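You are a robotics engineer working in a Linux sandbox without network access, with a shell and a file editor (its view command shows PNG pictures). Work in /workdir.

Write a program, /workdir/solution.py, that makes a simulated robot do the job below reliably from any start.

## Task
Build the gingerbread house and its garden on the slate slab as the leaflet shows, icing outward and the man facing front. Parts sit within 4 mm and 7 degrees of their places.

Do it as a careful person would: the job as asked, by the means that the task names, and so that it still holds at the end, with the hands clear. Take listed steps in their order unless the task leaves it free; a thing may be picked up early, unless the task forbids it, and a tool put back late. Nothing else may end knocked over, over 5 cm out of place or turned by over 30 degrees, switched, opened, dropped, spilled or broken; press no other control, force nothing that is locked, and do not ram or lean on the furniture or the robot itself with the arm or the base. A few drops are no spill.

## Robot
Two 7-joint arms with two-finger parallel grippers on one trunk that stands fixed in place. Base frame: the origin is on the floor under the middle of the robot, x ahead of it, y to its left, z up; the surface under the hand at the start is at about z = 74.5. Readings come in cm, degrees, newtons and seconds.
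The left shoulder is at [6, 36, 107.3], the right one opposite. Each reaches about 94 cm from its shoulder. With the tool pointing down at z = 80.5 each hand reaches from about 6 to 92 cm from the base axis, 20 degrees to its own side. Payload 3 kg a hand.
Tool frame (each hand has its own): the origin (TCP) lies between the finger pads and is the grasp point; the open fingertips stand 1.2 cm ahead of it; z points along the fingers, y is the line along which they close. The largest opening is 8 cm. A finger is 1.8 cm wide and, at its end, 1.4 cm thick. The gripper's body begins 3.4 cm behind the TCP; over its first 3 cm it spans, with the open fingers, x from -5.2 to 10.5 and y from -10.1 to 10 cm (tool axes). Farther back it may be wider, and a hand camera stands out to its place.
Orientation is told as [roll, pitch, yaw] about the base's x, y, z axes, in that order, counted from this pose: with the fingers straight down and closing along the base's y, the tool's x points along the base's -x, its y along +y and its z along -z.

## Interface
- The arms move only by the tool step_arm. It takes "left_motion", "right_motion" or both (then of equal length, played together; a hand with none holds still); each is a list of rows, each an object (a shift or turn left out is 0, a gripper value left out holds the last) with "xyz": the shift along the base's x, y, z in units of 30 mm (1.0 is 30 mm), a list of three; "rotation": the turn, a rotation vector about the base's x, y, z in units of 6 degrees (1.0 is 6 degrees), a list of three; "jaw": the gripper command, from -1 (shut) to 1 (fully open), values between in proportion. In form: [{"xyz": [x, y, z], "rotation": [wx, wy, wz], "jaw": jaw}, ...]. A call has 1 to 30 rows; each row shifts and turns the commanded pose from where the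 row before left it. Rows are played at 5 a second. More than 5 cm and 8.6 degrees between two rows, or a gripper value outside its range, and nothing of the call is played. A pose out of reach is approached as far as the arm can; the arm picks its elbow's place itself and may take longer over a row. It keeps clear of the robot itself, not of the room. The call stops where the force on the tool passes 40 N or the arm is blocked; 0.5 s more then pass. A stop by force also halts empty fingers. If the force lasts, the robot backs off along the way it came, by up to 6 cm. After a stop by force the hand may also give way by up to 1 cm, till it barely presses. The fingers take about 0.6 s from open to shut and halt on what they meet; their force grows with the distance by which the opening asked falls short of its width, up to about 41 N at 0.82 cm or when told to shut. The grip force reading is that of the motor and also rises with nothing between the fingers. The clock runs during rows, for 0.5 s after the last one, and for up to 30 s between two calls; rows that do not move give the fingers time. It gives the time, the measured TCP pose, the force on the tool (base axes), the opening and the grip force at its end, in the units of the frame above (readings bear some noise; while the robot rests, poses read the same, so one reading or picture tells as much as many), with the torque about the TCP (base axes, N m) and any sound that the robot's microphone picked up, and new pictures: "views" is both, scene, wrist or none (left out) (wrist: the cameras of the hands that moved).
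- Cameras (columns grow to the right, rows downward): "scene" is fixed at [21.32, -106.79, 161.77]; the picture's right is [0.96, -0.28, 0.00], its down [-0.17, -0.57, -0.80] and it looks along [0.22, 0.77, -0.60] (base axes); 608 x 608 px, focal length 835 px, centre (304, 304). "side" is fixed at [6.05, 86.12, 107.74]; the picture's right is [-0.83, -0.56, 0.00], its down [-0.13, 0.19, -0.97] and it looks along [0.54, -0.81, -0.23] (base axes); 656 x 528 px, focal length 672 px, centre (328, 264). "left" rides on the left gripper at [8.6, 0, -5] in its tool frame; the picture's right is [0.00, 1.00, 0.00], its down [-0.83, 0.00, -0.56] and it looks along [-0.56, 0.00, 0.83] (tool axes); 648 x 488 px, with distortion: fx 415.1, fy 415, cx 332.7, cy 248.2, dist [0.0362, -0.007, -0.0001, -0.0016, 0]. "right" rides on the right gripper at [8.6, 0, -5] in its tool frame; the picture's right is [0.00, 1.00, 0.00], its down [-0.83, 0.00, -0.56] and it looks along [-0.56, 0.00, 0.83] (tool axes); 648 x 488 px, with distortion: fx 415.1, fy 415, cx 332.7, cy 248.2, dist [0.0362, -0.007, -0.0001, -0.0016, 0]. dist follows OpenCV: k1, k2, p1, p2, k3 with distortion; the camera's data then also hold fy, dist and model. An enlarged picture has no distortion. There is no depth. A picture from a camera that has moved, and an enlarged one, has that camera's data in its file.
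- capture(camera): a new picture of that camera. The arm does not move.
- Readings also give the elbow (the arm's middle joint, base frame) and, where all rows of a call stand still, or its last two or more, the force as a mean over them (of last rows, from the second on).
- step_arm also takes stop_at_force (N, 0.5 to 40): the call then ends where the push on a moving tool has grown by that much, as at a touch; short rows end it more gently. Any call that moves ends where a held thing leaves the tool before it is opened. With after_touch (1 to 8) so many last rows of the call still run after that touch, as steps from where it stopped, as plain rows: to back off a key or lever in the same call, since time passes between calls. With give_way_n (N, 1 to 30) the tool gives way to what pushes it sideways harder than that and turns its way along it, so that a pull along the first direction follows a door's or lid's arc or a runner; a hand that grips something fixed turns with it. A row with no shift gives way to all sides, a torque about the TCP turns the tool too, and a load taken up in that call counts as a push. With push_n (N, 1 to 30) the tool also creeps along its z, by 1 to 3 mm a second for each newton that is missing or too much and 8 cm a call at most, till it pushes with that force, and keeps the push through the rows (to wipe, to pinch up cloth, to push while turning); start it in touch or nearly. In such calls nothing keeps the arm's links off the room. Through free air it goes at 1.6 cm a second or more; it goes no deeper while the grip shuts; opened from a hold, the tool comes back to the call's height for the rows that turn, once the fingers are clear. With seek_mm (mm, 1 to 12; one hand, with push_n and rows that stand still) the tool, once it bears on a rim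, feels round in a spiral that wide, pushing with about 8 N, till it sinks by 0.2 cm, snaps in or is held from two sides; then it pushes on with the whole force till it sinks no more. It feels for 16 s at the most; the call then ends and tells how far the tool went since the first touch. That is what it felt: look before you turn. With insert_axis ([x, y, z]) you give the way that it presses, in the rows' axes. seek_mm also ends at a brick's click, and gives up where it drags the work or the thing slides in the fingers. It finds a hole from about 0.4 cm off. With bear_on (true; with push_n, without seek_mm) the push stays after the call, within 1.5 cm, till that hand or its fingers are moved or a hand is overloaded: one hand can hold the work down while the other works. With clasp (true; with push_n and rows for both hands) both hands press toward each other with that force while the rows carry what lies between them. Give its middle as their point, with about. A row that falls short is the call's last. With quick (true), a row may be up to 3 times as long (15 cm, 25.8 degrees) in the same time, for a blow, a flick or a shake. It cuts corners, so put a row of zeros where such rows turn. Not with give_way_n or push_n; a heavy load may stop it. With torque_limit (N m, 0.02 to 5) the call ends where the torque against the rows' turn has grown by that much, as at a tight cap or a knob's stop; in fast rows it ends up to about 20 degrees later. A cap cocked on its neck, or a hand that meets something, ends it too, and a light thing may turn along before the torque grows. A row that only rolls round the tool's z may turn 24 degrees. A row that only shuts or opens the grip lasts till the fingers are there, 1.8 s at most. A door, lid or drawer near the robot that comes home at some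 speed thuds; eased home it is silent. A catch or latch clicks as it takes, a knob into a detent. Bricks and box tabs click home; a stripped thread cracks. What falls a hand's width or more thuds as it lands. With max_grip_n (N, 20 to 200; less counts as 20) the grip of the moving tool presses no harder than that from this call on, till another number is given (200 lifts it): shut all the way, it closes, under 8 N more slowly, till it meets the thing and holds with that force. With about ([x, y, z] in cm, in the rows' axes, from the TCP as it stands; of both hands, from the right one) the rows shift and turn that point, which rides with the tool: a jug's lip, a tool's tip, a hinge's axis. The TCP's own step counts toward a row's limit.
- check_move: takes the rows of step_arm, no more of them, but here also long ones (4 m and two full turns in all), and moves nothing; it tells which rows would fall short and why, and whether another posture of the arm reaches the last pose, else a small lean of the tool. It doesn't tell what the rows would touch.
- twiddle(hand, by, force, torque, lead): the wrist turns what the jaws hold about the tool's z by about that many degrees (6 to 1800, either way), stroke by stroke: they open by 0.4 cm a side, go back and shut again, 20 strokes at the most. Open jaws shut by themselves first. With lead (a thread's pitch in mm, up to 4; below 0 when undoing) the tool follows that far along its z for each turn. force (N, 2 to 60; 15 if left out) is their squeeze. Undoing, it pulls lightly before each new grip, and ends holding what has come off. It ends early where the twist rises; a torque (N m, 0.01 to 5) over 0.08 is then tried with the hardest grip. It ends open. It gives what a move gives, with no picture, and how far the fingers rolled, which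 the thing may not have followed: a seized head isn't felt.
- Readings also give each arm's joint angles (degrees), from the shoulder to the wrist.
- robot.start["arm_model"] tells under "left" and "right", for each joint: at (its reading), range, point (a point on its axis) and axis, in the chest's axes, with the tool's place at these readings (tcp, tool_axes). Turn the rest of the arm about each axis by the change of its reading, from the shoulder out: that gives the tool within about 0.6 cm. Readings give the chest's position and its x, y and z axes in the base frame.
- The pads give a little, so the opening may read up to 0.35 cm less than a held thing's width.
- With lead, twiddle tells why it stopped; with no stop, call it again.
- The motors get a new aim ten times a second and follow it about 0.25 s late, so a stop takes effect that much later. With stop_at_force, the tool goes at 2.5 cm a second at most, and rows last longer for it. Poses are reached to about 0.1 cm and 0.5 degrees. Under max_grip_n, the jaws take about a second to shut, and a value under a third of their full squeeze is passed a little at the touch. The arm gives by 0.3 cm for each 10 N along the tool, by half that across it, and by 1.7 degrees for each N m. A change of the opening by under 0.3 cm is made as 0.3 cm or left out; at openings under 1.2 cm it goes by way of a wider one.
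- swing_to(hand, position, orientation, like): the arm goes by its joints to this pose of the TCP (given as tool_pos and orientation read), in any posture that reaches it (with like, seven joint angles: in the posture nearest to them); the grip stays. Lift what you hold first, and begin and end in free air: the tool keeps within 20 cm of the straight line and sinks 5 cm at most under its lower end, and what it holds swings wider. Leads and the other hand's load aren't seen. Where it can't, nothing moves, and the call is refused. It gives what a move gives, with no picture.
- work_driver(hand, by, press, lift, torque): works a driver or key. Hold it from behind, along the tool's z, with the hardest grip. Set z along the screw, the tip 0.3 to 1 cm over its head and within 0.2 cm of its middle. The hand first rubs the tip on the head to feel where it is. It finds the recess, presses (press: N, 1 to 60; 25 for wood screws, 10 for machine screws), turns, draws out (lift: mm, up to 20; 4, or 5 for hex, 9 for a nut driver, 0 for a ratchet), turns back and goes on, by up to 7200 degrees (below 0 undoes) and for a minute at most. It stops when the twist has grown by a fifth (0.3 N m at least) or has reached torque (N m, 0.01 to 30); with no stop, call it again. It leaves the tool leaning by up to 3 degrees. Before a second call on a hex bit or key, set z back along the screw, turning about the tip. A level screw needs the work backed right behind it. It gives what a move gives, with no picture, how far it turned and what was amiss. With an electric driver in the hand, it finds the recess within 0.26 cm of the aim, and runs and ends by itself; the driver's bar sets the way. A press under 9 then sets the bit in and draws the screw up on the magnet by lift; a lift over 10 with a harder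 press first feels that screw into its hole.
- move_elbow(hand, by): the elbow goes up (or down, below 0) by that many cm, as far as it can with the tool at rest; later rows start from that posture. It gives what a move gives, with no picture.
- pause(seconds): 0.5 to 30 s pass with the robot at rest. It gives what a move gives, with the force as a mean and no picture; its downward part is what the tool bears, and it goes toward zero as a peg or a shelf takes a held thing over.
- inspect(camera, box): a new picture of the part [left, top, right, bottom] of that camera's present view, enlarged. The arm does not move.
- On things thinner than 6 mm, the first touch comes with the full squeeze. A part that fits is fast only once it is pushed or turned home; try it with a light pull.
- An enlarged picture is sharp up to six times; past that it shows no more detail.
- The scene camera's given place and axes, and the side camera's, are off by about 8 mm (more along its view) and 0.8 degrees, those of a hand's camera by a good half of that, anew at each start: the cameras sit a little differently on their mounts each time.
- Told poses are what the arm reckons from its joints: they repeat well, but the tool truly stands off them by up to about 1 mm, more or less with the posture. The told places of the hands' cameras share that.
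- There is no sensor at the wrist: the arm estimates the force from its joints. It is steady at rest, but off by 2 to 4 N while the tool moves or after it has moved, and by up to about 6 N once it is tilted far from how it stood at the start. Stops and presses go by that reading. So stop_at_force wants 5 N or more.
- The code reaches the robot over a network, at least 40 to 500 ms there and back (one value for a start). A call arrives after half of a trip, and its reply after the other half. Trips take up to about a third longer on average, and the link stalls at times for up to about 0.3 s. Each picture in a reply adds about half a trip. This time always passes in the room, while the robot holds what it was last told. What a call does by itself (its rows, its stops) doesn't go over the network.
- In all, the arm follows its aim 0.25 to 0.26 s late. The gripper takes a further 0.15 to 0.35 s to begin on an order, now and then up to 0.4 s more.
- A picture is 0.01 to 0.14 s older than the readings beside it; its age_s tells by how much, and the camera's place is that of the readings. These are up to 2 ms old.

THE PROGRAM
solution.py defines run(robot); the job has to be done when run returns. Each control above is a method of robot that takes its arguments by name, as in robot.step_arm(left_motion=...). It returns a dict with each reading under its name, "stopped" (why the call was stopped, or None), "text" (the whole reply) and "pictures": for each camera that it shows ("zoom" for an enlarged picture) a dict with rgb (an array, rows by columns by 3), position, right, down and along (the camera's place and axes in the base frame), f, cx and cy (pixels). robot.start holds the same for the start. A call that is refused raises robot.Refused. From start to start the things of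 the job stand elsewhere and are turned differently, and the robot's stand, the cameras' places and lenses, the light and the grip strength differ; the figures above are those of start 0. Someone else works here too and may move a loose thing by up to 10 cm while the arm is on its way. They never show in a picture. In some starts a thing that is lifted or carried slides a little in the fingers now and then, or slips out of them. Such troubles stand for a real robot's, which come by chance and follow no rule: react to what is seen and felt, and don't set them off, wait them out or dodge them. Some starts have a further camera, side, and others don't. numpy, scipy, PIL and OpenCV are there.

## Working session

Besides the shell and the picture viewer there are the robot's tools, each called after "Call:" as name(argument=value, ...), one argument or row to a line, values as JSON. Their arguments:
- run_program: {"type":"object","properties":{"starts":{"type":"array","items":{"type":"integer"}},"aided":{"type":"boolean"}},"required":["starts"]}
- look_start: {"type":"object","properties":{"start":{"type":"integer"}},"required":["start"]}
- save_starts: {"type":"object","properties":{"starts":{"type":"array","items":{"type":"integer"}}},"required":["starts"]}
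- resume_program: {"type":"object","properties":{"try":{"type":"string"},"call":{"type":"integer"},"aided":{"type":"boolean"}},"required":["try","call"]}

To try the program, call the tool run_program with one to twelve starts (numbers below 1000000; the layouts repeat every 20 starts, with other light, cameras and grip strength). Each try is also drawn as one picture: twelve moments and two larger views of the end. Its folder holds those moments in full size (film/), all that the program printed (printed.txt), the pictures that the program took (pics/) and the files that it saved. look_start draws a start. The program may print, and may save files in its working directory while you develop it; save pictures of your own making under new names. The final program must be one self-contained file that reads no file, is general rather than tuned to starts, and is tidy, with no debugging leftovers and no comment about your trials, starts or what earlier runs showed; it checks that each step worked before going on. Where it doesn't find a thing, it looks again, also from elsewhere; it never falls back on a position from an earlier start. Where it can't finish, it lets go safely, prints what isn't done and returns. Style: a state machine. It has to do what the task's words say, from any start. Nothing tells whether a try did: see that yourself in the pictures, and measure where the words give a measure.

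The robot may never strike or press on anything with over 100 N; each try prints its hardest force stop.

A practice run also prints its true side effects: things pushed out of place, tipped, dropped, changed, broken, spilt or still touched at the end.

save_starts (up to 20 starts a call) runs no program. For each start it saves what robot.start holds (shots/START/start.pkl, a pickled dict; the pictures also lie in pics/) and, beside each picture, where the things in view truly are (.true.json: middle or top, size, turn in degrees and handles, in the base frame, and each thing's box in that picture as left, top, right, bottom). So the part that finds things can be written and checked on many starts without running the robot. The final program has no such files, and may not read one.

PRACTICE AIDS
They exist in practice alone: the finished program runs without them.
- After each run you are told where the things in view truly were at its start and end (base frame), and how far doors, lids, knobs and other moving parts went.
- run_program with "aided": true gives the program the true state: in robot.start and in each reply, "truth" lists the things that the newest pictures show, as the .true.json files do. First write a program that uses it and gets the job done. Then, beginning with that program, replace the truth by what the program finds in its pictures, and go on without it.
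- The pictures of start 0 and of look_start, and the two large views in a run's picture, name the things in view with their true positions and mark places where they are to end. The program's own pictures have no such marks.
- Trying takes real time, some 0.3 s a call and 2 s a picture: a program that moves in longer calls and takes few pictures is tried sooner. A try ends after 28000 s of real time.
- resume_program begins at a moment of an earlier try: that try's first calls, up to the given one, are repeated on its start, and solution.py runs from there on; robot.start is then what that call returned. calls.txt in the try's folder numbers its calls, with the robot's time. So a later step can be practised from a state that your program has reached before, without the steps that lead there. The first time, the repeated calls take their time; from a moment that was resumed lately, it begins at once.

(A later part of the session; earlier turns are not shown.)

Call:
run_program(
  starts=[32,33,34,35,36,37,38,39,40,41,42,43],
)

```text
start 32: the program ran to its end; ended at 1076 s after 525 calls; force stops 0; side effects: none; picture: runs/020_start32/film.png
truly, at the start (base frame, cm): slate slab middle [56.8, -7.0, 75.6], turned -88.0 degrees; gingerbread wall middle [52.3, 20.2, 78.3], turned -89.0 degrees; gingerbread door gable middle [66.8, 20.4, 80.9], turned -89.0 degrees; short biscuit tree middle [52.2, 31.7, 78.3], turned -89.0 degrees; tall biscuit tree middle [66.7, 31.9, 79.3], turned -89.0 degrees; gingerbread roof middle [53.5, -31.9, 76.4], turned -85.0 degrees; gingerbread wall middle [59.3, 20.3, 78.3], turned -89.0 degrees; gingerbread plain gable middle [74.8, 20.5, 80.9], turned -89.0 degrees; short biscuit tree middle [59.2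, 31.8, 78.3], turned -89.0 degrees; tall biscuit tree middle [74.7, 32.0, 79.3], turned -89.0 degrees; gingerbread roof middle [53.2, -46.0, 76.4], turned 23.0 degrees; gingerbread man middle [71.5, -31.0, 78.6], turned -85.0 degrees; chocolate biscuit fence middle [72.3, -40.9, 77.0], turned -85.0 degrees; candy stick middle [65.4, -36.5, 76.6], turned 5.0 degrees; first biscuit board middle [63.8, 24.4, 75.3], turned -89.0 degrees; second biscuit board middle [61.0, -37.8, 75.4], turned -85.0 degrees
truly, at the end (base frame, cm): slate slab middle [56.8, -7.0, 75.6], turned -88.0 degrees; gingerbread wall middle [59.1, -2.5, 78.9], turned -178.0 degrees; gingerbread door gable middle [54.8, -7.1, 81.5], turned -88.0 degrees; short biscuit tree middle [60.3, 4.4, 78.9], turned -88.0 degrees; tall biscuit tree middle [60.3, 4.4, 79.9], turned 2.0 degrees; gingerbread roof middle [59.5, -10.5, 85.6], turned -88.0 degrees; gingerbread wall middle [59.5, -11.4, 78.9], turned 2.0 degrees; gingerbread plain gable middle [63.7, -6.7, 81.5], turned 92.0 degrees; short biscuit tree middle [61.3, -18.1, 78.9], turned -88.0 degrees; tall biscuit tree middle [61.3, -18.1, 79.9], turned -178.0 degrees; gingerbread roof middle [59.3, -3.4, 85.6], turned 92.0 degrees; gingerbread man middle [49.5, 1.2, 79.2], turned -88.0 degrees; chocolate biscuit fence middle [50.2, -15.8, 77.6], turned 92.0 degrees; candy stick middle [59.2, -6.9, 87.7], turned -88.0 degrees
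[carry] Trouble: the wall slipped out of the fingers
[lift] Trouble: the wall slipped out of the fingers
The house and its garden are built.

start 33: the program ran to its end; ended at 992 s after 594 calls; force stops 0; side effects: none; picture: runs/020_start33/film.png
truly, at the start (base frame, cm): slate slab middle [57.2, -2.3, 75.6], turned -90.0 degrees; gingerbread wall middle [45.5, 24.6, 78.3], turned -79.0 degrees; gingerbread door gable middle [59.7, 27.5, 80.9], turned -79.0 degrees; short biscuit tree middle [43.2, 35.9, 78.3], turned -79.0 degrees; tall biscuit tree middle [57.5, 38.8, 79.3], turned -79.0 degrees; gingerbread roof middle [42.7, -27.3, 76.3], turned -5.0 degrees; gingerbread wall middle [52.4, 26.0, 78.3], turned -79.0 degrees; gingerbread plain gable middle [67.6, 29.1, 80.9], turned -79.0 degrees; short biscuit tree middle [50.1, 37.3, 78.3], turned -79.0 degrees; tall biscuit tree middle [65.3, 40.4, 79.3], turned -79.0 degrees; gingerbread roof middle [49.9, -44.8, 76.4], turned 38.0 degrees; gingerbread man middle [69.0, -33.2, 78.6], turned -98.0 degrees; chocolate biscuit fence middle [67.7, -43.1, 77.0], turned -98.0 degrees; candy stick middle [61.9, -37.3, 76.6], turned -7.0 degrees; first biscuit board middle [56.0, 30.8, 75.3], turned -79.0 degrees; second biscuit board middle [57.3, -37.7, 75.4], turned -98.0 degrees
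truly, at the end (base frame, cm): slate slab middle [57.2, -2.3, 75.6], turned -90.0 degrees; gingerbread wall middle [59.6, 2.3, 78.9], turned -180.0 degrees; gingerbread door gable middle [55.1, -2.2, 81.5], turned -90.0 degrees; short biscuit tree middle [61.1, 9.0, 78.9], turned 90.0 degrees; tall biscuit tree middle [61.1, 9.0, 79.9], turned 0.0 degrees; gingerbread roof middle [59.7, 1.4, 85.6], turned -90.0 degrees; gingerbread wall middle [59.7, -6.7, 78.9], turned 0.0 degrees; gingerbread plain gable middle [64.2, -2.1, 81.5], turned 90.0 degrees; short biscuit tree middle [61.2, -13.5, 78.9], turned 90.0 degrees; tall biscuit tree middle [61.2, -13.5, 79.9], turned -180.0 degrees; gingerbread roof middle [59.7, -5.7, 85.6], turned 90.0 degrees; gingerbread man middle [50.2, 6.3, 79.2], turned -90.0 degrees; chocolate biscuit fence middle [50.2, -10.7, 77.6], turned 90.0 degrees; candy stick middle [59.7, -2.2, 87.7], turned -90.0 degrees; second biscuit board middle [57.4, -37.7, 75.4], turned -98.0 degrees
[carry] Trouble: the plain gable slipped out of the fingers
[carry] Trouble: the man slipped out of the fingers
[carry] Trouble: the man slipped out of the fingers
The house and its garden are built.

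start 34: the program ran to its end; ended at 818 s after 479 calls; force stops 0; side effects: none; picture: runs/020_start34/film.png
truly, at the start (base frame, cm): slate slab middle [38.4, -2.9, 75.6], turned -87.0 degrees; gingerbread wall middle [31.3, 23.3, 78.3], turned -85.0 degrees; gingerbread door gable middle [45.7, 24.5, 80.9], turned -85.0 degrees; short biscuit tree middle [30.3, 34.8, 78.3], turned -85.0 degrees; tall biscuit tree middle [44.8, 36.0, 79.3], turned -85.0 degrees; gingerbread roof middle [35.5, -27.5, 76.4], turned -93.0 degrees; gingerbread wall middle [38.2, 23.9, 78.3], turned -85.0 degrees; gingerbread plain gable middle [53.7, 25.2, 80.9], turned -85.0 degrees; short biscuit tree middle [37.3, 35.4, 78.3], turned -85.0 degrees; tall biscuit tree middle [52.8, 36.6, 79.3], turned -85.0 degrees; gingerbread roof middle [32.4, -44.8, 76.4], turned -74.0 degrees; gingerbread man middle [53.4, -28.9, 78.6], turned -93.0 degrees; chocolate biscuit fence middle [52.9, -38.9, 77.0], turned -93.0 degrees; candy stick middle [46.7, -33.6, 76.6], turned -1.0 degrees; gingerbread leaflet middle [76.3, 0.9, 87.8], turned -94.0 degrees; first biscuit board middle [42.4, 28.3, 75.3], turned -85.0 degrees
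truly, at the end (base frame, cm): slate slab middle [38.4, -2.9, 75.6], turned -87.0 degrees; gingerbread wall middle [40.7, 1.8, 78.9], turned -177.0 degrees; gingerbread door gable middle [36.3, -3.0, 81.5], turned -87.0 degrees; short biscuit tree middle [41.8, 8.6, 78.9], turned 93.0 degrees; tall biscuit tree middle [41.8, 8.6, 79.9], turned 3.0 degrees; gingerbread roof middle [41.1, -6.3, 85.6], turned -87.0 degrees; gingerbread wall middle [41.1, -7.3, 78.9], turned 3.0 degrees; gingerbread plain gable middle [45.4, -2.5, 81.5], turned 93.0 degrees; short biscuit tree middle [42.9, -14.0, 78.9], turned -87.0 degrees; tall biscuit tree middle [42.9, -13.9, 79.9], turned -177.0 degrees; gingerbread roof middle [40.7, 0.8, 85.6], turned -87.0 degrees; gingerbread man middle [31.0, 5.2, 79.2], turned -86.0 degrees; chocolate biscuit fence middle [31.8, -11.7, 77.6], turned 93.0 degrees; candy stick middle [41.0, -2.7, 87.7], turned -87.0 degrees; second biscuit board middle [42.1, -34.3, 75.4], turned -93.0 degrees; first biscuit board middle [42.4, 28.3, 75.3], turned -85.0 degrees
The house and its garden are built.

start 35: the program ran to its end; ended at 1022 s after 531 calls; force stops 0; side effects: none; picture: runs/020_start35/film.png
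truly, at the start (base frame, cm): slate slab middle [53.4, -10.6, 75.6], turned -92.0 degrees; gingerbread wall middle [45.6, 15.3, 78.3], turned -88.0 degrees; gingerbread door gable middle [60.1, 15.7, 80.9], turned -88.0 degrees; short biscuit tree middle [45.3, 26.8, 78.3], turned -88.0 degrees; tall biscuit tree middle [59.8, 27.2, 79.3], turned -88.0 degrees; gingerbread roof middle [50.0, -37.0, 76.4], turned -90.0 degrees; gingerbread wall middle [52.6, 15.5, 78.3], turned -88.0 degrees; gingerbread plain gable middle [68.1, 15.9, 80.9], turned -88.0 degrees; short biscuit tree middle [52.3, 27.0, 78.3], turned -88.0 degrees; tall biscuit tree middle [67.8, 27.4, 79.3], turned -88.0 degrees; gingerbread roof middle [44.9, -54.4, 76.4], turned -29.0 degrees; gingerbread man middle [68.0, -37.5, 78.6], turned -90.0 degrees; chocolate biscuit fence middle [68.0, -47.5, 77.0], turned -90.0 degrees; candy stick middle [61.5, -42.5, 76.6], turned 2.0 degrees; first biscuit board middle [57.0, 19.6, 75.3], turned -88.0 degrees; second biscuit board middle [57.0, -43.5, 75.4], turned -90.0 degrees
truly, at the end (base frame, cm): slate slab middle [53.4, -10.6, 75.6], turned -92.0 degrees; gingerbread wall middle [56.0, -6.2, 78.9], turned 179.0 degrees; gingerbread door gable middle [51.3, -10.6, 81.5], turned -91.0 degrees; short biscuit tree middle [57.6, 0.5, 78.9], turned -92.0 degrees; tall biscuit tree middle [57.6, 0.6, 79.9], turned -2.0 degrees; gingerbread roof middle [55.7, -14.2, 85.6], turned -91.0 degrees; gingerbread wall middle [55.8, -15.2, 78.9], turned -1.0 degrees; gingerbread plain gable middle [60.4, -10.8, 81.5], turned 89.0 degrees; short biscuit tree middle [57.0, -22.0, 78.9], turned -92.0 degrees; tall biscuit tree middle [57.0, -22.0,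 79.9], turned 178.0 degrees; gingerbread roof middle [55.9, -7.1, 85.6], turned -91.0 degrees; gingerbread man middle [46.6, -2.0, 79.2], turned -91.0 degrees; chocolate biscuit fence middle [46.2, -19.0, 77.6], turned 88.0 degrees; candy stick middle [55.9, -10.7, 87.7], turned 89.0 degrees; second biscuit board middle [57.0, -43.5, 75.4], turned -90.0 degrees
[reach] Trouble: the right arm finds no clear way
[reach] Trouble: the right arm finds no clear way
[reach] Trouble: the right arm finds no clear way
[reach] Trouble: the right arm finds no clear way
The house and its garden are built.

start 36: the program ran to its end; ended at 1258 s after 623 calls; force stops 0; side effects: none; picture: runs/020_start36/film.png
truly, at the start (base frame, cm): slate slab middle [41.4, -11.6, 75.6], turned -85.0 degrees; gingerbread wall middle [28.4, 16.7, 78.3], turned -89.0 degrees; gingerbread door gable middle [42.9, 16.8, 80.9], turned -89.0 degrees; short biscuit tree middle [28.3, 28.2, 78.3], turned -89.0 degrees; tall biscuit tree middle [42.8, 28.3, 79.3], turned -89.0 degrees; gingerbread roof middle [35.3, -37.0, 76.4], turned -101.0 degrees; gingerbread wall middle [35.4, 16.7, 78.3], turned -89.0 degrees; gingerbread plain gable middle [50.9, 16.9, 80.9], turned -89.0 degrees; short biscuit tree middle [35.3, 28.2, 78.3], turned -89.0 degrees; tall biscuit tree middle [50.8, 28.4, 79.3], turned -89.0 degrees; gingerbread roof middle [35.8, -50.1, 76.4], turned 174.0 degrees; gingerbread man middle [52.9, -40.9, 78.6], turned -101.0 degrees; chocolate biscuit fence middle [51.0, -50.8, 77.0], turned -101.0 degrees; candy stick middle [45.5, -44.6, 76.6], turned -12.0 degrees; gingerbread leaflet middle [75.2, -12.3, 87.8], turned -85.0 degrees; first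 biscuit board middle [39.9, 20.8, 75.3], turned -89.0 degrees
truly, at the end (base frame, cm): slate slab middle [41.4, -11.6, 75.6], turned -85.0 degrees; gingerbread wall middle [43.5, -6.9, 78.9], turned -175.0 degrees; gingerbread door gable middle [39.5, -11.7, 81.5], turned -85.0 degrees; short biscuit tree middle [44.4, 0.0, 78.9], turned 95.0 degrees; tall biscuit tree middle [44.4, 0.0, 79.9], turned 5.0 degrees; gingerbread roof middle [43.6, -7.7, 85.6], turned 95.0 degrees; gingerbread wall middle [44.3, -15.8, 78.9], turned 5.0 degrees; gingerbread plain gable middle [48.4, -10.9, 81.5], turned 95.0 degrees; short biscuit tree middle [46.3, -22.5, 78.9], turned -85.0 degrees; tall biscuit tree middle [46.3, -22.4, 79.9], turned -175.0 degrees; gingerbread roof middle [44.2, -14.8, 85.6], turned -85.0 degrees; gingerbread man middle [33.8, -3.6, 79.2], turned -85.0 degrees; chocolate biscuit fence middle [35.2, -20.6, 77.6], turned 95.0 degrees; candy stick middle [43.9, -11.3, 87.7], turned -85.0 degrees; second biscuit board middle [40.9, -44.7, 75.4], turned -101.0 degrees
[calibrate] Trouble: the pictures of the slab don't agree
[carry] Trouble: the left arm was stopped on its way
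[recover] Trouble: the tall tree slipped out of the fingers
[carry] Trouble: the left arm was stopped on its way
[recover] Trouble: the tall tree slipped out of the fingers
[check] Trouble: the right tall tree is not seen in its place
The house and its garden are built.

start 37: the program ran to its end; ended at 1689 s after 825 calls; force stops 0; side effects: none; picture: runs/020_start37/film.png
truly, at the start (base frame, cm): slate slab middle [46.5, -6.4, 75.6], turned -82.0 degrees; gingerbread wall middle [36.0, 20.2, 78.3], turned -89.0 degrees; gingerbread door gable middle [50.5, 20.4, 80.9], turned -89.0 degrees; short biscuit tree middle [35.9, 31.7, 78.3], turned -89.0 degrees; tall biscuit tree middle [50.4, 31.9, 79.3], turned -89.0 degrees; gingerbread roof middle [39.4, -32.2, 76.4], turned -86.0 degrees; gingerbread wall middle [43.0, 20.3, 78.3], turned -89.0 degrees; gingerbread plain gable middle [58.5, 20.5, 80.9], turned -89.0 degrees; short biscuit tree middle [42.9, 31.8, 78.3], turned -89.0 degrees; tall biscuit tree middle [58.4, 32.0, 79.3], turned -89.0 degrees; gingerbread roof middle [39.1, -48.4, 76.4], turned -81.0 degrees; gingerbread man middle [57.4, -31.5, 78.6], turned -86.0 degrees; chocolate biscuit fence middle [58.1, -41.5, 77.0], turned -86.0 degrees; candy stick middle [51.3, -36.9, 76.6], turned 5.0 degrees; gingerbread leaflet middle [80.4, -5.5, 87.8], turned -87.0 degrees; first biscuit board middle [47.5, 24.4, 75.3], turned -89.0 degrees
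truly, at the end (base frame, cm): slate slab middle [46.5, -6.4, 75.6], turned -82.0 degrees; gingerbread wall middle [48.3, -1.7, 78.9], turned -172.0 degrees; gingerbread door gable middle [44.4, -6.8, 81.5], turned -82.0 degrees; short biscuit tree middle [47.6, 6.1, 79.6], turned -87.0 degrees; tall biscuit tree middle [47.3, 6.4, 80.4], turned 13.0 degrees; gingerbread roof middle [34.0, 24.4, 77.0], turned -38.0 degrees; gingerbread wall middle [49.5, -10.6, 78.9], turned 8.0 degrees; gingerbread plain gable middle [53.3, -5.5, 81.5], turned 98.0 degrees; short biscuit tree middle [52.1, -17.0, 78.9], turned -82.0 degrees; tall biscuit tree middle [52.1, -17.0, 79.9], turned -171.0 degrees; gingerbread roof middle [44.6, 3.6, 78.9], turned 75.0 degrees; gingerbread man middle [33.5, 0.3, 75.8], turned -75.0 degrees; chocolate biscuit fence middle [40.8, -15.7, 77.6], turned 98.0 degrees; candy stick middle [47.2, -0.8, 80.4], turned 63.0 degrees; second biscuit board middle [46.9, -38.3, 75.4], turned -86.0 degrees
[lift] Trouble: the roof does not come free
[carry] Trouble: the right arm was stopped on its way
[recover] Trouble: the fence slipped out of the fingers
[insert] Trouble: the roof does not go in
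[insert] Trouble: the roof does not go in
[insert] Trouble: the roof does not go in
[insert] Trouble: the roof does not go in
[insert] Trouble: the roof does not go in
[insert] Trouble: the roof does not go in
Not done: left roof, right roof, candy stick, left short tree, left tall tree, man.

start 38: the program ran to its end; ended at 846 s after 473 calls; force stops 0; side effects: none; picture: runs/020_start38/film.png
truly, at the start (base frame, cm): slate slab middle [54.4, -7.0, 75.6], turned -76.0 degrees; gingerbread wall middle [40.1, 20.7, 78.3], turned -86.0 degrees; gingerbread door gable middle [54.6, 21.8, 80.9], turned -86.0 degrees; short biscuit tree middle [39.2, 32.2, 78.3], turned -86.0 degrees; tall biscuit tree middle [53.7, 33.3, 79.3], turned -86.0 degrees; gingerbread roof middle [42.6, -33.9, 76.4], turned -86.0 degrees; gingerbread wall middle [47.1, 21.3, 78.3], turned -86.0 degrees; gingerbread plain gable middle [62.5, 22.4, 80.9], turned -86.0 degrees; short biscuit tree middle [46.2, 32.7, 78.3], turned -86.0 degrees; tall biscuit tree middle [61.7, 33.9, 79.3], turned -86.0 degrees; gingerbread roof middle [43.7, -49.2, 76.4], turned 169.0 degrees; gingerbread man middle [60.6, -33.2, 78.6], turned -86.0 degrees; chocolate biscuit fence middle [61.3, -43.2, 77.0], turned -86.0 degrees; candy stick middle [54.4, -38.6, 76.6], turned 5.0 degrees; first biscuit board middle [51.3, 25.6, 75.3], turned -86.0 degrees; gingerbread leaflet middle [86.8, -5.9, 87.8], turned -89.0 degrees
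truly, at the end (base frame, cm): slate slab middle [54.4, -7.0, 75.6], turned -76.0 degrees; gingerbread wall middle [55.7, -2.0, 78.9], turned -166.0 degrees; gingerbread door gable middle [52.4, -7.5, 81.5], turned -76.0 degrees; short biscuit tree middle [55.4, 4.9, 78.9], turned 104.0 degrees; tall biscuit tree middle [55.4, 4.9, 79.9], turned -166.0 degrees; gingerbread roof middle [55.9, -2.9, 85.6], turned -76.0 degrees; gingerbread wall middle [57.9, -10.7, 78.9], turned 14.0 degrees; gingerbread plain gable middle [61.1, -5.3, 81.5], turned 104.0 degrees; short biscuit tree middle [61.0, -16.8, 78.9], turned -75.0 degrees; tall biscuit tree middle [61.0, -16.8, 79.9], turned -166.0 degrees; gingerbread roof middle [57.8, -9.8, 85.6], turned -76.0 degrees; gingerbread man middle [45.5, -0.4, 79.2], turned -75.0 degrees; chocolate biscuit fence middle [49.7, -16.9, 77.6], turned 104.0 degrees; candy stick middle [56.9, -6.3, 87.7], turned 104.0 degrees; second biscuit board middle [50.0, -40.0, 75.4], turned -86.0 degrees
The house and its garden are built.

start 39: the program ran to its end; ended at 825 s after 483 calls; force stops 0; side effects: none; picture: runs/020_start39/film.png
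truly, at the start (base frame, cm): slate slab middle [48.9, -7.6, 75.6], turned -85.0 degrees; gingerbread wall middle [42.1, 20.2, 78.3], turned -88.0 degrees; gingerbread door gable middle [56.6, 20.7, 80.9], turned -88.0 degrees; short biscuit tree middle [41.7, 31.7, 78.3], turned -88.0 degrees; tall biscuit tree middle [56.1, 32.2, 79.3], turned -88.0 degrees; gingerbread roof middle [47.0, -35.4, 76.4], turned -93.0 degrees; gingerbread wall middle [49.1, 20.4, 78.3], turned -88.0 degrees; gingerbread plain gable middle [64.5, 21.0, 80.9], turned -88.0 degrees; short biscuit tree middle [48.7, 31.9, 78.3], turned -88.0 degrees; tall biscuit tree middle [64.1, 32.4, 79.3], turned -88.0 degrees; gingerbread roof middle [39.7, -47.2, 76.4], turned -57.0 degrees; gingerbread man middle [63.4, -37.7, 78.6], turned -92.0 degrees; chocolate biscuit fence middle [63.1, -47.7, 77.0], turned -92.0 degrees; candy stick middle [56.7, -42.5, 76.6], turned -4.0 degrees; first biscuit board middle [53.4, 24.6, 75.3], turned -88.0 degrees; second biscuit board middle [52.2, -43.3, 75.4], turned -92.0 degrees
truly, at the end (base frame, cm): slate slab middle [48.9, -7.6, 75.6], turned -85.0 degrees; gingerbread wall middle [51.0, -2.9, 78.9], turned -176.0 degrees; gingerbread door gable middle [46.9, -7.7, 81.5], turned -86.0 degrees; short biscuit tree middle [52.0, 3.9, 78.9], turned 94.0 degrees; tall biscuit tree middle [52.0, 3.9, 79.9], turned -176.0 degrees; gingerbread roof middle [51.7, -10.9, 85.6], turned 94.0 degrees; gingerbread wall middle [51.8, -11.9, 78.9], turned 4.0 degrees; gingerbread plain gable middle [55.9, -7.0, 81.5], turned 95.0 degrees; short biscuit tree middle [53.8, -18.5, 78.9], turned 94.0 degrees; tall biscuit tree middle [53.8, -18.6, 79.9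], turned -175.0 degrees; gingerbread roof middle [51.1, -3.8, 85.6], turned -86.0 degrees; gingerbread man middle [41.3, 0.3, 79.2], turned -85.0 degrees; chocolate biscuit fence middle [42.6, -16.6, 77.6], turned 95.0 degrees; candy stick middle [51.4, -7.4, 87.8], turned 93.0 degrees; second biscuit board middle [52.2, -43.3, 75.4], turned -92.0 degrees
The house and its garden are built.

start 40: the program ran to its end; ended at 809 s after 479 calls; force stops 0; side effects: none; picture: runs/020_start40/film.png
truly, at the start (base frame, cm): slate slab middle [49.8, 4.0, 75.6], turned -84.0 degrees; gingerbread wall middle [42.0, 32.5, 78.3], turned -86.0 degrees; gingerbread door gable middle [56.5, 33.4, 80.9], turned -86.0 degrees; short biscuit tree middle [41.3, 44.0, 78.3], turned -86.0 degrees; tall biscuit tree middle [55.8, 44.9, 79.3], turned -86.0 degrees; gingerbread roof middle [45.2, -22.4, 76.4], turned -87.0 degrees; gingerbread wall middle [49.0, 32.9, 78.3], turned -86.0 degrees; gingerbread plain gable middle [64.5, 33.9, 80.9], turned -86.0 degrees; short biscuit tree middle [48.3, 44.4, 78.3], turned -86.0 degrees; tall biscuit tree middle [63.8, 45.4, 79.3], turned -86.0 degrees; gingerbread roof middle [40.6, -38.4, 76.4], turned 147.0 degrees; gingerbread man middle [63.2, -21.9, 78.6], turned -87.0 degrees; chocolate biscuit fence middle [63.7, -31.9, 77.0], turned -87.0 degrees; candy stick middle [57.0, -27.3, 76.6], turned 4.0 degrees; second biscuit board middle [52.5, -28.5, 75.4], turned -87.0 degrees; first biscuit board middle [53.3, 37.2, 75.3], turned -86.0 degrees
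truly, at the end (base frame, cm): slate slab middle [49.8, 4.0, 75.6], turned -84.0 degrees; gingerbread wall middle [51.8, 8.7, 78.9], turned -174.0 degrees; gingerbread door gable middle [47.8, 3.8, 81.5], turned -84.0 degrees; short biscuit tree middle [52.6, 15.6, 78.9], turned -84.0 degrees; tall biscuit tree middle [52.6, 15.6, 79.9], turned 6.0 degrees; gingerbread roof middle [52.6, 0.7, 85.6], turned -84.0 degrees; gingerbread wall middle [52.8, -0.3, 78.9], turned 6.0 degrees; gingerbread plain gable middle [56.8, 4.7, 81.5], turned 96.0 degrees; short biscuit tree middle [54.9, -6.8, 78.9], turned -84.0 degrees; tall biscuit tree middle [54.9, -6.9, 79.9], turned -174.0 degrees; gingerbread roof middle [51.8, 7.8, 85.6], turned 96.0 degrees; gingerbread man middle [41.9, 11.7, 79.2], turned -84.0 degrees; chocolate biscuit fence middle [43.7, -5.2, 77.6], turned 96.0 degrees; candy stick middle [52.3, 4.2, 87.8], turned 95.0 degrees; first biscuit board middle [53.3, 37.2, 75.3], turned -86.0 degrees
The house and its garden are built.

start 41: the program ran to its end; ended at 765 s after 476 calls; force stops 0; side effects: none; picture: runs/020_start41/film.png
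truly, at the start (base frame, cm): slate slab middle [56.6, -12.1, 75.6], turned -99.0 degrees; gingerbread wall middle [43.3, 15.7, 78.3], turned -90.0 degrees; gingerbread door gable middle [57.8, 15.8, 80.9], turned -90.0 degrees; short biscuit tree middle [43.3, 27.2, 78.3], turned -90.0 degrees; tall biscuit tree middle [57.8, 27.3, 79.3], turned -90.0 degrees; gingerbread roof middle [50.0, -37.0, 76.4], turned -90.0 degrees; gingerbread wall middle [50.3, 15.8, 78.3], turned -90.0 degrees; gingerbread plain gable middle [65.8, 15.8, 80.9], turned -90.0 degrees; short biscuit tree middle [50.3, 27.3, 78.3], turned -90.0 degrees; tall biscuit tree middle [65.8, 27.3, 79.3], turned -90.0 degrees; gingerbread roof middle [46.5, -53.1, 76.4], turned 77.0 degrees; gingerbread man middle [68.0, -37.5, 78.6], turned -90.0 degrees; chocolate biscuit fence middle [68.0, -47.5, 77.0], turned -90.0 degrees; candy stick middle [61.5, -42.5, 76.6], turned 1.0 degrees; first biscuit board middle [54.8, 19.8, 75.3], turned -90.0 degrees; second biscuit board middle [57.0, -43.5, 75.4], turned -90.0 degrees
truly, at the end (base frame, cm): slate slab middle [56.6, -12.1, 75.6], turned -99.0 degrees; gingerbread wall middle [59.8, -8.0, 78.9], turned 170.0 degrees; gingerbread door gable middle [54.6, -11.7, 81.5], turned -99.0 degrees; short biscuit tree middle [62.4, -1.6, 78.9], turned 81.0 degrees; tall biscuit tree middle [62.3, -1.7, 79.9], turned 171.0 degrees; gingerbread roof middle [58.6, -16.0, 85.6], turned -99.0 degrees; gingerbread wall middle [58.3, -16.9, 78.9], turned -9.0 degrees; gingerbread plain gable middle [63.5, -13.2, 81.5], turned 81.0 degrees; short biscuit tree middle [58.7, -23.8, 78.9], turned -100.0 degrees; tall biscuit tree middle [58.7, -23.8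, 79.9], turned -10.0 degrees; gingerbread roof middle [59.7, -8.9, 85.6], turned 81.0 degrees; gingerbread man middle [51.1, -2.6, 79.2], turned -100.0 degrees; chocolate biscuit fence middle [48.4, -19.3, 77.6], turned 81.0 degrees; candy stick middle [59.1, -12.5, 87.7], turned -99.0 degrees; second biscuit board middle [57.0, -43.5, 75.4], turned -90.0 degrees
The house and its garden are built.

start 42: the program ran to its end; ended at 835 s after 489 calls; force stops 0; side effects: none; picture: runs/020_start42/film.png
truly, at the start (base frame, cm): slate slab middle [52.1, -7.5, 75.6], turned -95.0 degrees; gingerbread wall middle [38.9, 22.2, 78.3], turned -86.0 degrees; gingerbread door gable middle [53.4, 23.2, 80.9], turned -86.0 degrees; short biscuit tree middle [38.1, 33.7, 78.3], turned -86.0 degrees; tall biscuit tree middle [52.6, 34.6, 79.3], turned -86.0 degrees; gingerbread roof middle [45.0, -32.0, 76.4], turned -90.0 degrees; gingerbread wall middle [45.9, 22.7, 78.3], turned -86.0 degrees; gingerbread plain gable middle [61.3, 23.7, 80.9], turned -86.0 degrees; short biscuit tree middle [45.1, 34.1, 78.3], turned -86.0 degrees; tall biscuit tree middle [60.6, 35.2, 79.3], turned -86.0 degrees; gingerbread roof middle [37.4, -47.6, 76.4], turned -13.0 degrees; gingerbread man middle [63.0, -32.5, 78.6], turned -90.0 degrees; chocolate biscuit fence middle [63.0, -42.5, 77.0], turned -90.0 degrees; candy stick middle [56.5, -37.5, 76.6], turned 1.0 degrees; first biscuit board middle [50.1, 26.9, 75.3], turned -86.0 degrees; gingerbread leaflet middle [87.2, -7.4, 87.8], turned -88.0 degrees
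truly, at the end (base frame, cm): slate slab middle [52.1, -7.5, 75.6], turned -95.0 degrees; gingerbread wall middle [54.9, -3.2, 78.9], turned 176.0 degrees; gingerbread door gable middle [50.0, -7.3, 81.5], turned -94.0 degrees; short biscuit tree middle [56.9, 3.4, 78.9], turned 85.0 degrees; tall biscuit tree middle [57.0, 3.4, 79.9], turned 176.0 degrees; gingerbread roof middle [54.3, -11.2, 85.6], turned -95.0 degrees; gingerbread wall middle [54.2, -12.2, 78.9], turned -5.0 degrees; gingerbread plain gable middle [59.0, -8.1, 81.5], turned 85.0 degrees; short biscuit tree middle [55.1, -19.1, 78.9], turned 86.0 degrees; tall biscuit tree middle [55.1, -19.0, 79.9], turned 177.0 degrees; gingerbread roof middle [54.9, -4.1, 85.6], turned -95.0 degrees; gingerbread man middle [45.8, 1.4, 79.2], turned -95.0 degrees; chocolate biscuit fence middle [44.4, -15.4, 77.6], turned 85.0 degrees; candy stick middle [54.5, -7.7, 87.8], turned -95.0 degrees; second biscuit board middle [52.0, -38.5, 75.4], turned -90.0 degrees
The house and its garden are built.

start 43: the program ran to its end; ended at 936 s after 511 calls; force stops 0; side effects: none; picture: runs/020_start43/film.png
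truly, at the start (base frame, cm): slate slab middle [41.3, -2.1, 75.6], turned -90.0 degrees; gingerbread wall middle [35.9, 27.5, 78.3], turned -93.0 degrees; gingerbread door gable middle [50.4, 26.6, 80.9], turned -93.0 degrees; short biscuit tree middle [36.6, 39.0, 78.3], turned -93.0 degrees; tall biscuit tree middle [51.1, 38.1, 79.3], turned -93.0 degrees; gingerbread roof middle [37.6, -26.1, 76.4], turned -92.0 degrees; gingerbread wall middle [42.9, 27.1, 78.3], turned -93.0 degrees; gingerbread plain gable middle [58.4, 26.2, 80.9], turned -93.0 degrees; short biscuit tree middle [43.6, 38.6, 78.3], turned -93.0 degrees; tall biscuit tree middle [59.0, 37.6, 79.3], turned -93.0 degrees; gingerbread roof middle [40.6, -43.9, 76.4], turned -170.0 degrees; gingerbread man middle [55.6, -27.2, 78.6], turned -92.0 degrees; chocolate biscuit fence middle [55.2, -37.2, 77.0], turned -92.0 degrees; candy stick middle [48.9, -32.0, 76.6], turned 0.0 degrees; first biscuit board middle [47.6, 30.8, 75.3], turned -93.0 degrees; second biscuit board middle [44.4, -32.9, 75.4], turned -92.0 degrees
truly, at the end (base frame, cm): slate slab middle [41.3, -2.1, 75.6], turned -90.0 degrees; gingerbread wall middle [43.8, 2.4, 78.9], turned -180.0 degrees; gingerbread door gable middle [39.3, -2.1, 81.5], turned -90.0 degrees; short biscuit tree middle [45.2, 9.2, 78.9], turned -90.0 degrees; tall biscuit tree middle [45.2, 9.2, 79.9], turned 0.0 degrees; gingerbread roof middle [43.7, 1.5, 85.6], turned 90.0 degrees; gingerbread wall middle [43.8, -6.6, 78.9], turned 0.0 degrees; gingerbread plain gable middle [48.3, -2.0, 81.5], turned 90.0 degrees; short biscuit tree middle [45.3, -13.4, 78.9], turned -90.0 degrees; tall biscuit tree middle [45.3, -13.4, 79.9], turned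 -180.0 degrees; gingerbread roof middle [43.8, -5.6, 85.6], turned -90.0 degrees; gingerbread man middle [34.3, 6.3, 79.2], turned -89.0 degrees; chocolate biscuit fence middle [34.3, -10.6, 77.6], turned 91.0 degrees; candy stick middle [43.9, -2.0, 87.7], turned -90.0 degrees; second biscuit board middle [44.4, -32.9, 75.4], turned -92.0 degrees; first biscuit board middle [47.6, 30.8, 75.3], turned -93.0 degrees
[locate] Trouble: the stick is not seen where it was
The house and its garden are built.
```

```bash
cd /workdir; grep -n "Trouble\|STOP\|SHORT\|force\|REFUSED" runs/020_start37/trace.txt | cut -c1-260 | head -40
```

```text
156:   STOP right stopped in row 6 (right hand): the held thing left the tool; the commanded pose is now the [] [1.9, -1.0, -0.3] left to go [-0.02 -0.09 -0.02] w 1.17
157:>> Trouble: the roof does not come free
261:   STOP right stopped in row 10 (right hand): the force on the tool changed by as much as was asked; the [] [2.1, 0.2, 0.2] left to go [ 0.03  0.05 -0.24] w 0.9
436:   STOP right stopped (right hand): the held thing left the tool; the commanded pose is now the measured [] [0.5, -0.8, -0.2] left to go [-16.18  18.01   2.98] w 4.74
437:>> Trouble: the right arm was stopped on its way
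439:>> Trouble: the fence slipped out of the fingers
535:   STOP right stopped in row 9 (right hand): the force on the tool changed by as much as was asked; the  [] [1.5, 0.2, -2.1] left to go [-0.05 -0.02 -0.94] w 1.68
539:   STOP right stopped in row 5 (right hand): the force on the tool changed by as much as was asked; the  [] [0.3, 2.5, 1.8] left to go [-0.01 -0.15 -0.67] w 1.68
543:>> Trouble: the roof does not go in
564:   STOP right stopped in row 10 (right hand): the force on the tool changed by as much as was asked; the [] [1.1, 0.6, -0.7] left to go [-0.   -0.06 -0.84] w 1.68
568:   STOP right stopped in row 4 (right hand): the force on the tool changed by as much as was asked; the  [] [2.2, 2.5, 2.2] left to go [-0.01 -0.18 -0.58] w 1.68
572:>> Trouble: the roof does not go in
574:   SHORT right [0.25 0.21] [ 47.8  29.7  -0.7 104.3 -25.2  78.3  63.3] 
597:   SHORT right [0.3  0.11] [ 48.1  21.5  -0.4 101.5 -24.6  88.5  59.1] 
598:   STOP right stopped in row 13 (right hand): the force on the tool changed by as much as was asked; the [] [1.7, -0.4, -0.3] left to go [-0.01 -0.05 -1.15] w 1.68
652:   STOP right stopped in row 9 (right hand): the force on the tool changed by as much as was asked; the  [] [1.0, -0.6, 0.5] left to go [-0.01 -0.13 -1.04] w 1.66
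656:   STOP right stopped in row 5 (right hand): the force on the tool changed by as much as was asked; the  [] [0.1, 0.6, 3.1] left to go [ 0.11  0.01 -1.13] w 1.68
660:>> Trouble: the roof does not go in
683:   SHORT right [0.34 0.94] [ 44.   15.4   0.7 118.8 -26.1  60.4 -35.9] 
684:   STOP right stopped in row 11 (right hand): the force on the tool changed by as much as was asked; the [] [0.5, -0.3, 2.0] left to go [ 0.09 -0.02 -1.9 ] w 1.68
730:   STOP left stopped in row 8 (left hand): the force on the tool changed by as much as was asked; the c [] [-1.7, 1.7, 0.9] left to go [ 0.04 -0.05 -1.07] w 1.63
734:   STOP left stopped in row 5 (left hand): the force on the tool changed by as much as was asked; the c [] [-0.7, 2.6, 1.7] left to go [-0.11 -0.15 -0.57] w 1.68
738:>> Trouble: the roof does not go in
740:   SHORT left [0.28 0.39] [ 34.7  15.7   7.  130.6  18.9  23.8 -57.2] 
771:   STOP left stopped in row 9 (left hand): the force on the tool changed by as much as was asked; the c [] [-0.3, 1.3, 0.4] left to go [ 0.02 -0.03 -1.09] w 1.66
775:   STOP left stopped in row 5 (left hand): the force on the tool changed by as much as was asked; the c [] [0.5, 2.7, 0.2] left to go [-0.01 -0.06 -0.99] w 1.68
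779:>> Trouble: the roof does not go in
800:   REFUSED swing_to it found no way there; nothing moved
811:   STOP left stopped in row 9 (left hand): the force on the tool changed by as much as was asked; the c [] [0.9, 0.5, 0.0] left to go [-0.03 -0.04 -0.95] w 1.66
815:   STOP left stopped in row 5 (left hand): the force on the tool changed by as much as was asked; the c [] [0.0, 4.1, 3.9] left to go [-0.   -0.1  -0.86] w 1.7
819:>> Trouble: the roof does not go in
```

View /workdir/runs/020_start37/film.png

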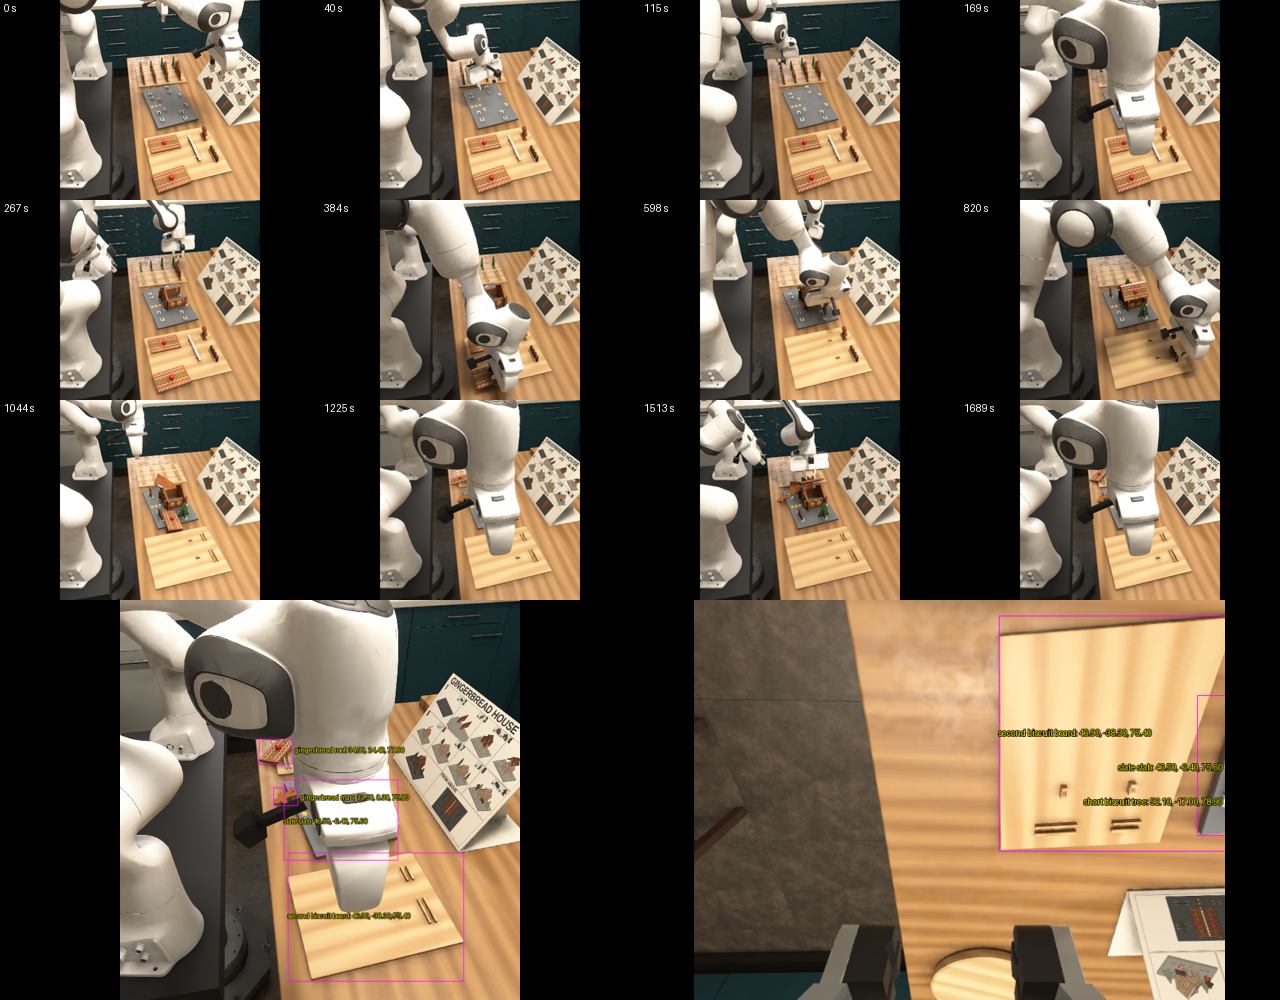

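```bash
cd /workdir && sed -n '420,545p' runs/020_start37/trace.txt | cut -c1-230
```

```text
   fit#215 man v[185, 187] agree 0.61 seen 126 [-0.01 -0.04  0.07 -0.25 -0.42  1.04]
>> The man is in its place.
choose [man] call 469 t 781.4 real 1226
locate [fence] call 469 t 781.4 real 1226
   fit#216 slab v[188, 189] agree 0.63 seen 330 [ 0.05  0.02 -0.04  0.02 -0.02 -0.01]
   fit#217 fence v[189] agree 0.86 seen 81 [-0.13 -0.08  0.03  0.16  0.41 -0.35]
decide [fence] call 474 t 794.2 real 1245
   transfer right [-0.   -0.09  2.34] w 6.4 tilt 15 15 drop 0.05 cost 4.3 40s
reach [fence] call 474 t 794.2 real 1285
   fit#218 fence v[190] agree 0.87 seen 88 [ 0.07  0.08 -0.04 -0.11 -0.28  0.11]
grasp [fence] call 477 t 820.1 real 1303
   fit#219 fence v[191] agree 0.90 seen 51 [ 0.04 -0.02  0.06 -0.06 -0.11 -0.04]
   closed 6.05
lift [fence] call 481 t 823.6 real 1309
carry [fence] call 482 t 827.6 real 1312
   setting right [ 0.   -0.09  2.34] w 6.05 tilt 15 15 drop 0.05 cost 1.3 0s
   STOP right stopped (right hand): the held thing left the tool; the commanded pose is now the measured [] [0.5, -0.8, -0.2] left to go [-16.18  18.01   2.98] w 4.74
>> Trouble: the right arm was stopped on its way
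recover [fence] call 484 t 830.8 real 1317
>> Trouble: the fence slipped out of the fingers
recover [fence] call 485 t 830.8 real 1319
search [fence] call 486 t 830.8 real 1322
   fit#220 slab v[192] agree 0.68 seen 289 [ 0.17  0.17 -0.07  0.01 -0.03  0.04]
   fit#221 slab v[193] agree 0.60 seen 276 [ 0.12  0.09  0.03 -0.01  0.   -0.06]
   fit#222 slab v[194] agree 0.64 seen 216 [ 0.1   0.05 -0.17  0.04 -0.01 -0.05]
   fit#223 slab v[195] agree 0.60 seen 465 [ 0.12  0.25 -0.08 -0.   -0.03  0.06]
   identify#224 v[192, 193, 194, 195] 1/1 11s fence [ 58.  -34.9  76.2] up [-0.13 -0.99  0.09]
   fit#225 stick v[192, 193, 194, 195] agree 0.46 seen 65 [ 0.18 -0.02 -0.03 -0.02  0.25 -0.03]
   fit#226 tall tree v[192, 193, 194, 195] agree 0.66 seen 11 [-0.06 -0.04 -0.04  0.03 -0.21  0.04]
   fit#227 tall tree v[192, 193, 194, 195] agree 0.57 seen 387 [-0.04 -0.02 -0.02  0.08  0.09  0.44]
   fit#228 man v[192, 193, 194, 195] agree 0.77 seen 48 [-0.04  0.09  0.07 -0.35 -0.48  0.61]
   fit#229 man v[192, 193, 194, 195] agree 0.77 seen 48 [-0.04  0.09  0.07 -0.35 -0.48  0.61]
   fit#230 fence v[192, 193, 194, 195] agree 0.83 seen 330 [-0.    0.    0.    0.47 -0.48 -0.06]
choose [fence] call 496 t 860.9 real 1357
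locate [fence] call 496 t 860.9 real 1357
   fit#231 slab v[196, 197] agree 0.64 seen 299 [ 0.02  0.07 -0.02  0.07 -0.05  0.14]
   fit#232 fence v[197] agree 0.91 seen 102 [-0.08  0.15 -0.04  0.97  0.16 -0.1 ]
decide [fence] call 499 t 869.7 real 1371
   transfer NO PLAN 0s
   relay right [-0.8  -0.95  1.7 ] w 3.4 tilt 10 False drop 0.0 cost 8.3 48s
reach [fence] call 499 t 869.7 real 1419
   fit#233 fence v[198] agree 0.83 seen 98 [ 0.19  0.    0.04 -0.34 -0.44  0.07]
grasp [fence] call 502 t 906.7 real 1444
   fit#234 fence v[199] agree 0.77 seen 70 [-0.01 -0.01 -0.01 -0.14 -0.22 -0.02]
   closed 3.15
lift [fence] call 506 t 910.2 real 1449
carry [fence] call 507 t 914.1 real 1452
   setting NO PLAN 0s
present [fence] call 507 t 914.1 real 1452
   handover left [0.   0.46 2.46] w 6.4 tilt 129 68 drop 0.05 cost 4.0 34s
   fit#235 slab v[201, 202] agree 0.28 seen 163 [-0.06 -0.25  0.03 -0.02 -0.05 -0.04]
   fit#236 slab v[200] agree 0.53 seen 112 [ 0.1   0.1   0.   -0.01  0.04 -0.02]
   fit#237 fence v[200, 202] agree 0.74 seen 147 tool [ 0.04  0.02 -0.22  0.78 -0.34 -0.34]
   handover left [0.   0.46 2.46] w 6.4 tilt 68 68 drop 0.05 cost 4.0 21s
reach [fence] call 514 t 953.8 real 1564
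   fit#238 fence v[203] agree 0.70 seen 45 [ 0.11  0.07 -0.02  0.09 -0.21  0.34]
grasp [fence] call 518 t 985.4 real 1601
   fit#239 fence v[204] agree 0.84 seen 39 [-0.01 -0.   -0.    0.24 -0.66  0.06]
   closed 6.28
take_over [fence] call 522 t 988.6 real 1608
carry [fence] call 525 t 1001.8 real 1622
   setting left [0.   0.46 2.46] w 6.28 tilt 68 45 drop 0.05 cost 0.9 0s
   fit#240 slab v[206, 207] agree 0.39 seen 387 [ 0.07 -0.04 -0.02 -0.01 -0.13  0.01]
   fit#241 slab v[205] agree 0.57 seen 176 [0.01 0.04 0.   0.07 0.04 0.12]
   fit#242 fence v[205, 207] agree 0.78 seen 154 tool [ 0.04  0.02 -0.05 -0.52 -1.12 -0.17]
align [fence] call 532 t 1020.4 real 1649
insert [fence] call 533 t 1022.3 real 1651
   fit#243 slab v[209, 210] agree 0.38 seen 245 [ 0.07 -0.06 -0.01  0.03 -0.06  0.04]
   fit#244 slab v[208] agree 0.51 seen 146 [0.04 0.03 0.04 0.07 0.   0.1 ]
   fit#245 fence v[208, 210] agree 0.67 seen 109 tool [-0.06 -0.02  0.03 -0.05  0.09  0.01]
release [fence] call 539 t 1026.8 real 1661
check [fence] call 541 t 1031.7 real 1667
   fit#246 slab v[212, 213] agree 0.42 seen 276 [ 0.06 -0.03 -0.03 -0.   -0.08  0.03]
   fit#247 slab v[211] agree 0.52 seen 250 [ 0.06  0.03  0.02  0.04 -0.02  0.13]
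   fit#248 fence v[211, 213] agree 0.65 seen 130 [-0.02  0.05 -0.01  0.03 -0.02 -0.01]
>> The fence is in its place.
choose [fence] call 544 t 1031.7 real 1670
review [] call 544 t 1031.7 real 1670
   fit#249 slab v[214] agree 0.45 seen 519 [ 0.04  0.04  0.04  0.   -0.03  0.09]
   fit#250 slab v[215] agree 0.52 seen 379 [ 0.02  0.03 -0.08  0.02 -0.01  0.06]
   fit#251 slab v[216] agree 0.43 seen 345 [ 0.08 -0.1  -0.1  -0.03 -0.04  0.  ]
   fit#252 slab v[217] agree 0.45 seen 505 [-0.11 -0.06  0.12 -0.06  0.02  0.07]
   fit#253 stick v[214, 215, 216, 217] agree 0.15 seen 423 [ 0.2  -0.21 -0.02  0.21 -2.49 -0.63]
   fit#254 roof v[214, 215, 216, 217] agree 0.10 seen 768 [-0.06 -0.27  0.15 -0.68 -0.99  0.68]
   fit#255 roof v[214, 215, 216, 217] agree 0.08 seen 985 [-0.12  0.11 -0.07 -2.01 -0.46 -0.55]
   fit#256 plain gable v[214, 215, 216, 217] agree 0.64 seen 466 [ 0.09 -0.08  0.03  0.14 -0.36 -0.92]
   fit#257 plain gable v[214, 215, 216, 217] agree 0.21 seen 623 [ 0.09 -0.08  0.03  0.12 -0.33 -0.94]
   fit#258 door gable v[214, 215, 216, 217] agree 0.47 seen 767 [-0.03 -0.13  0.06  0.03 -2.04 -0.5 ]
   fit#259 door gable v[214, 215, 216, 217] agree 0.22 seen 681 [-0.04 -0.13  0.05  0.04 -2.   -0.45]
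   fit#260 tall tree v[214, 215, 216, 217] agree 0.05 seen 399 [-0.43 -0.2  -0.23 -1.7  -0.32  0.22]
   fit#261 tall tree v[214, 215, 216, 217] agree 0.58 seen 359 [ 0.13 -0.09  0.02  0.31 -0.18  0.43]
   fit#262 man v[214, 215, 216, 217] agree 0.49 seen 328 [ 0.02  0.04  0.05  0.67  0.45 -0.02]
   fit#263 man v[214, 215, 216, 217] agree 0.22 seen 330 [ 0.02  0.04  0.05  0.66  0.3  -0.  ]
   fit#264 short tree v[214, 215, 216, 217] agree 0.04 seen 420 [-0.43  0.27  0.06  0.71 -0.47  0.75]
   fit#265 fence v[214, 215, 216, 217] agree 0.58 seen 205 [ 0.02  0.01  0.07 -0.22  0.42 -0.23]
   identify#266 v[214, 215, 216, 217] 2/5 29s roof [ 45.7 -19.7  77.4] up [ 0.12 -0.01  0.99]; stick [35.9 22.2 76.1] up [-0.  0.  1.]
choose [] call 554 t 1057.3 real 1722
locate [left roof] call 554 t 1057.3 real 1722
   fit#267 slab v[218, 219] agree 0.60 seen 476 [0.11 0.02 0.03 0.05 0.07 0.02]
   fit#268 roof v[219] agree 0.72 seen 458 [-0.    0.02 -0.08 -0.5  -0.63 -0.1 ]
decide [left roof] call 557 t 1089.0 real 1748
   transfer right [0.   0.42 2.24] w 1.7 tilt 30 48 drop 0.05 cost 2.6 0s
reach [left roof] call 557 t 1089.0 real 1749
   fit#269 roof v[220] agree 0.70 seen 377 [0.09 0.04 0.05 0.04 0.   0.11]
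grasp [left roof] call 561 t 1098.0 real 1755
   fit#270 roof v[221] agree 0.67 seen 239 [ 0.01 -0.   -0.01 -0.16  0.11 -0.13]
   closed 1.68
lift [left roof] call 565 t 1101.5 real 1761
carry [left roof] call 566 t 1105.7 real 1763
   setting right [-0.    0.42  2.24] w 1.68 tilt 30 48 drop 0.05 cost 1.1 0s
   fit#271 slab v[223, 224] agree 0.44 seen 522 [ 0.05  0.11 -0.05  0.13 -0.04  0.  ]
   fit#272 slab v[222] agree 0.50 seen 155 [ 0.08  0.03 -0.06  0.02 -0.02  0.14]
   fit#273 roof v[222, 224] agree 0.68 seen 536 tool [ 0.01 -0.    0.05  0.69  1.16 -0.54]
align [left roof] call 573 t 1118.3 real 1789
insert [left roof] call 574 t 1120.2 real 1793
   STOP right stopped in row 9 (right hand): the force on the tool changed by as much as was asked; the  [] [1.5, 0.2, -2.1] left to go [-0.05 -0.02 -0.94] w 1.68
   fit#274 slab v[226, 227] agree 0.35 seen 551 [ 0.04  0.1  -0.04  0.15 -0.06 -0.07]
   fit#275 slab v[225] agree 0.43 seen 156 [ 0.05  0.02 -0.09  0.02 -0.02  0.15]
   fit#276 roof v[225, 227] agree 0.55 seen 514 tool [-0.12  0.03 -0.1   1.79 11.03 -4.35]
   STOP right stopped in row 5 (right hand): the force on the tool changed by as much as was asked; the  [] [0.3, 2.5, 1.8] left to go [-0.01 -0.15 -0.67] w 1.68
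   fit#277 slab v[229, 230] agree 0.35 seen 569 [ 0.07  0.09 -0.06  0.13 -0.04 -0.04]
   fit#278 slab v[228] agree 0.47 seen 183 [ 0.02  0.05 -0.07  0.08 -0.02  0.05]
   fit#279 roof v[228, 230] agree 0.64 seen 516 tool [-0.15  0.06 -0.1   0.7  11.6  -2.8 ]
>> Trouble: the roof does not go in
recover [left roof] call 584 t 1128.8 real 1823
search [left roof] call 586 t 1135.1 real 1841
```

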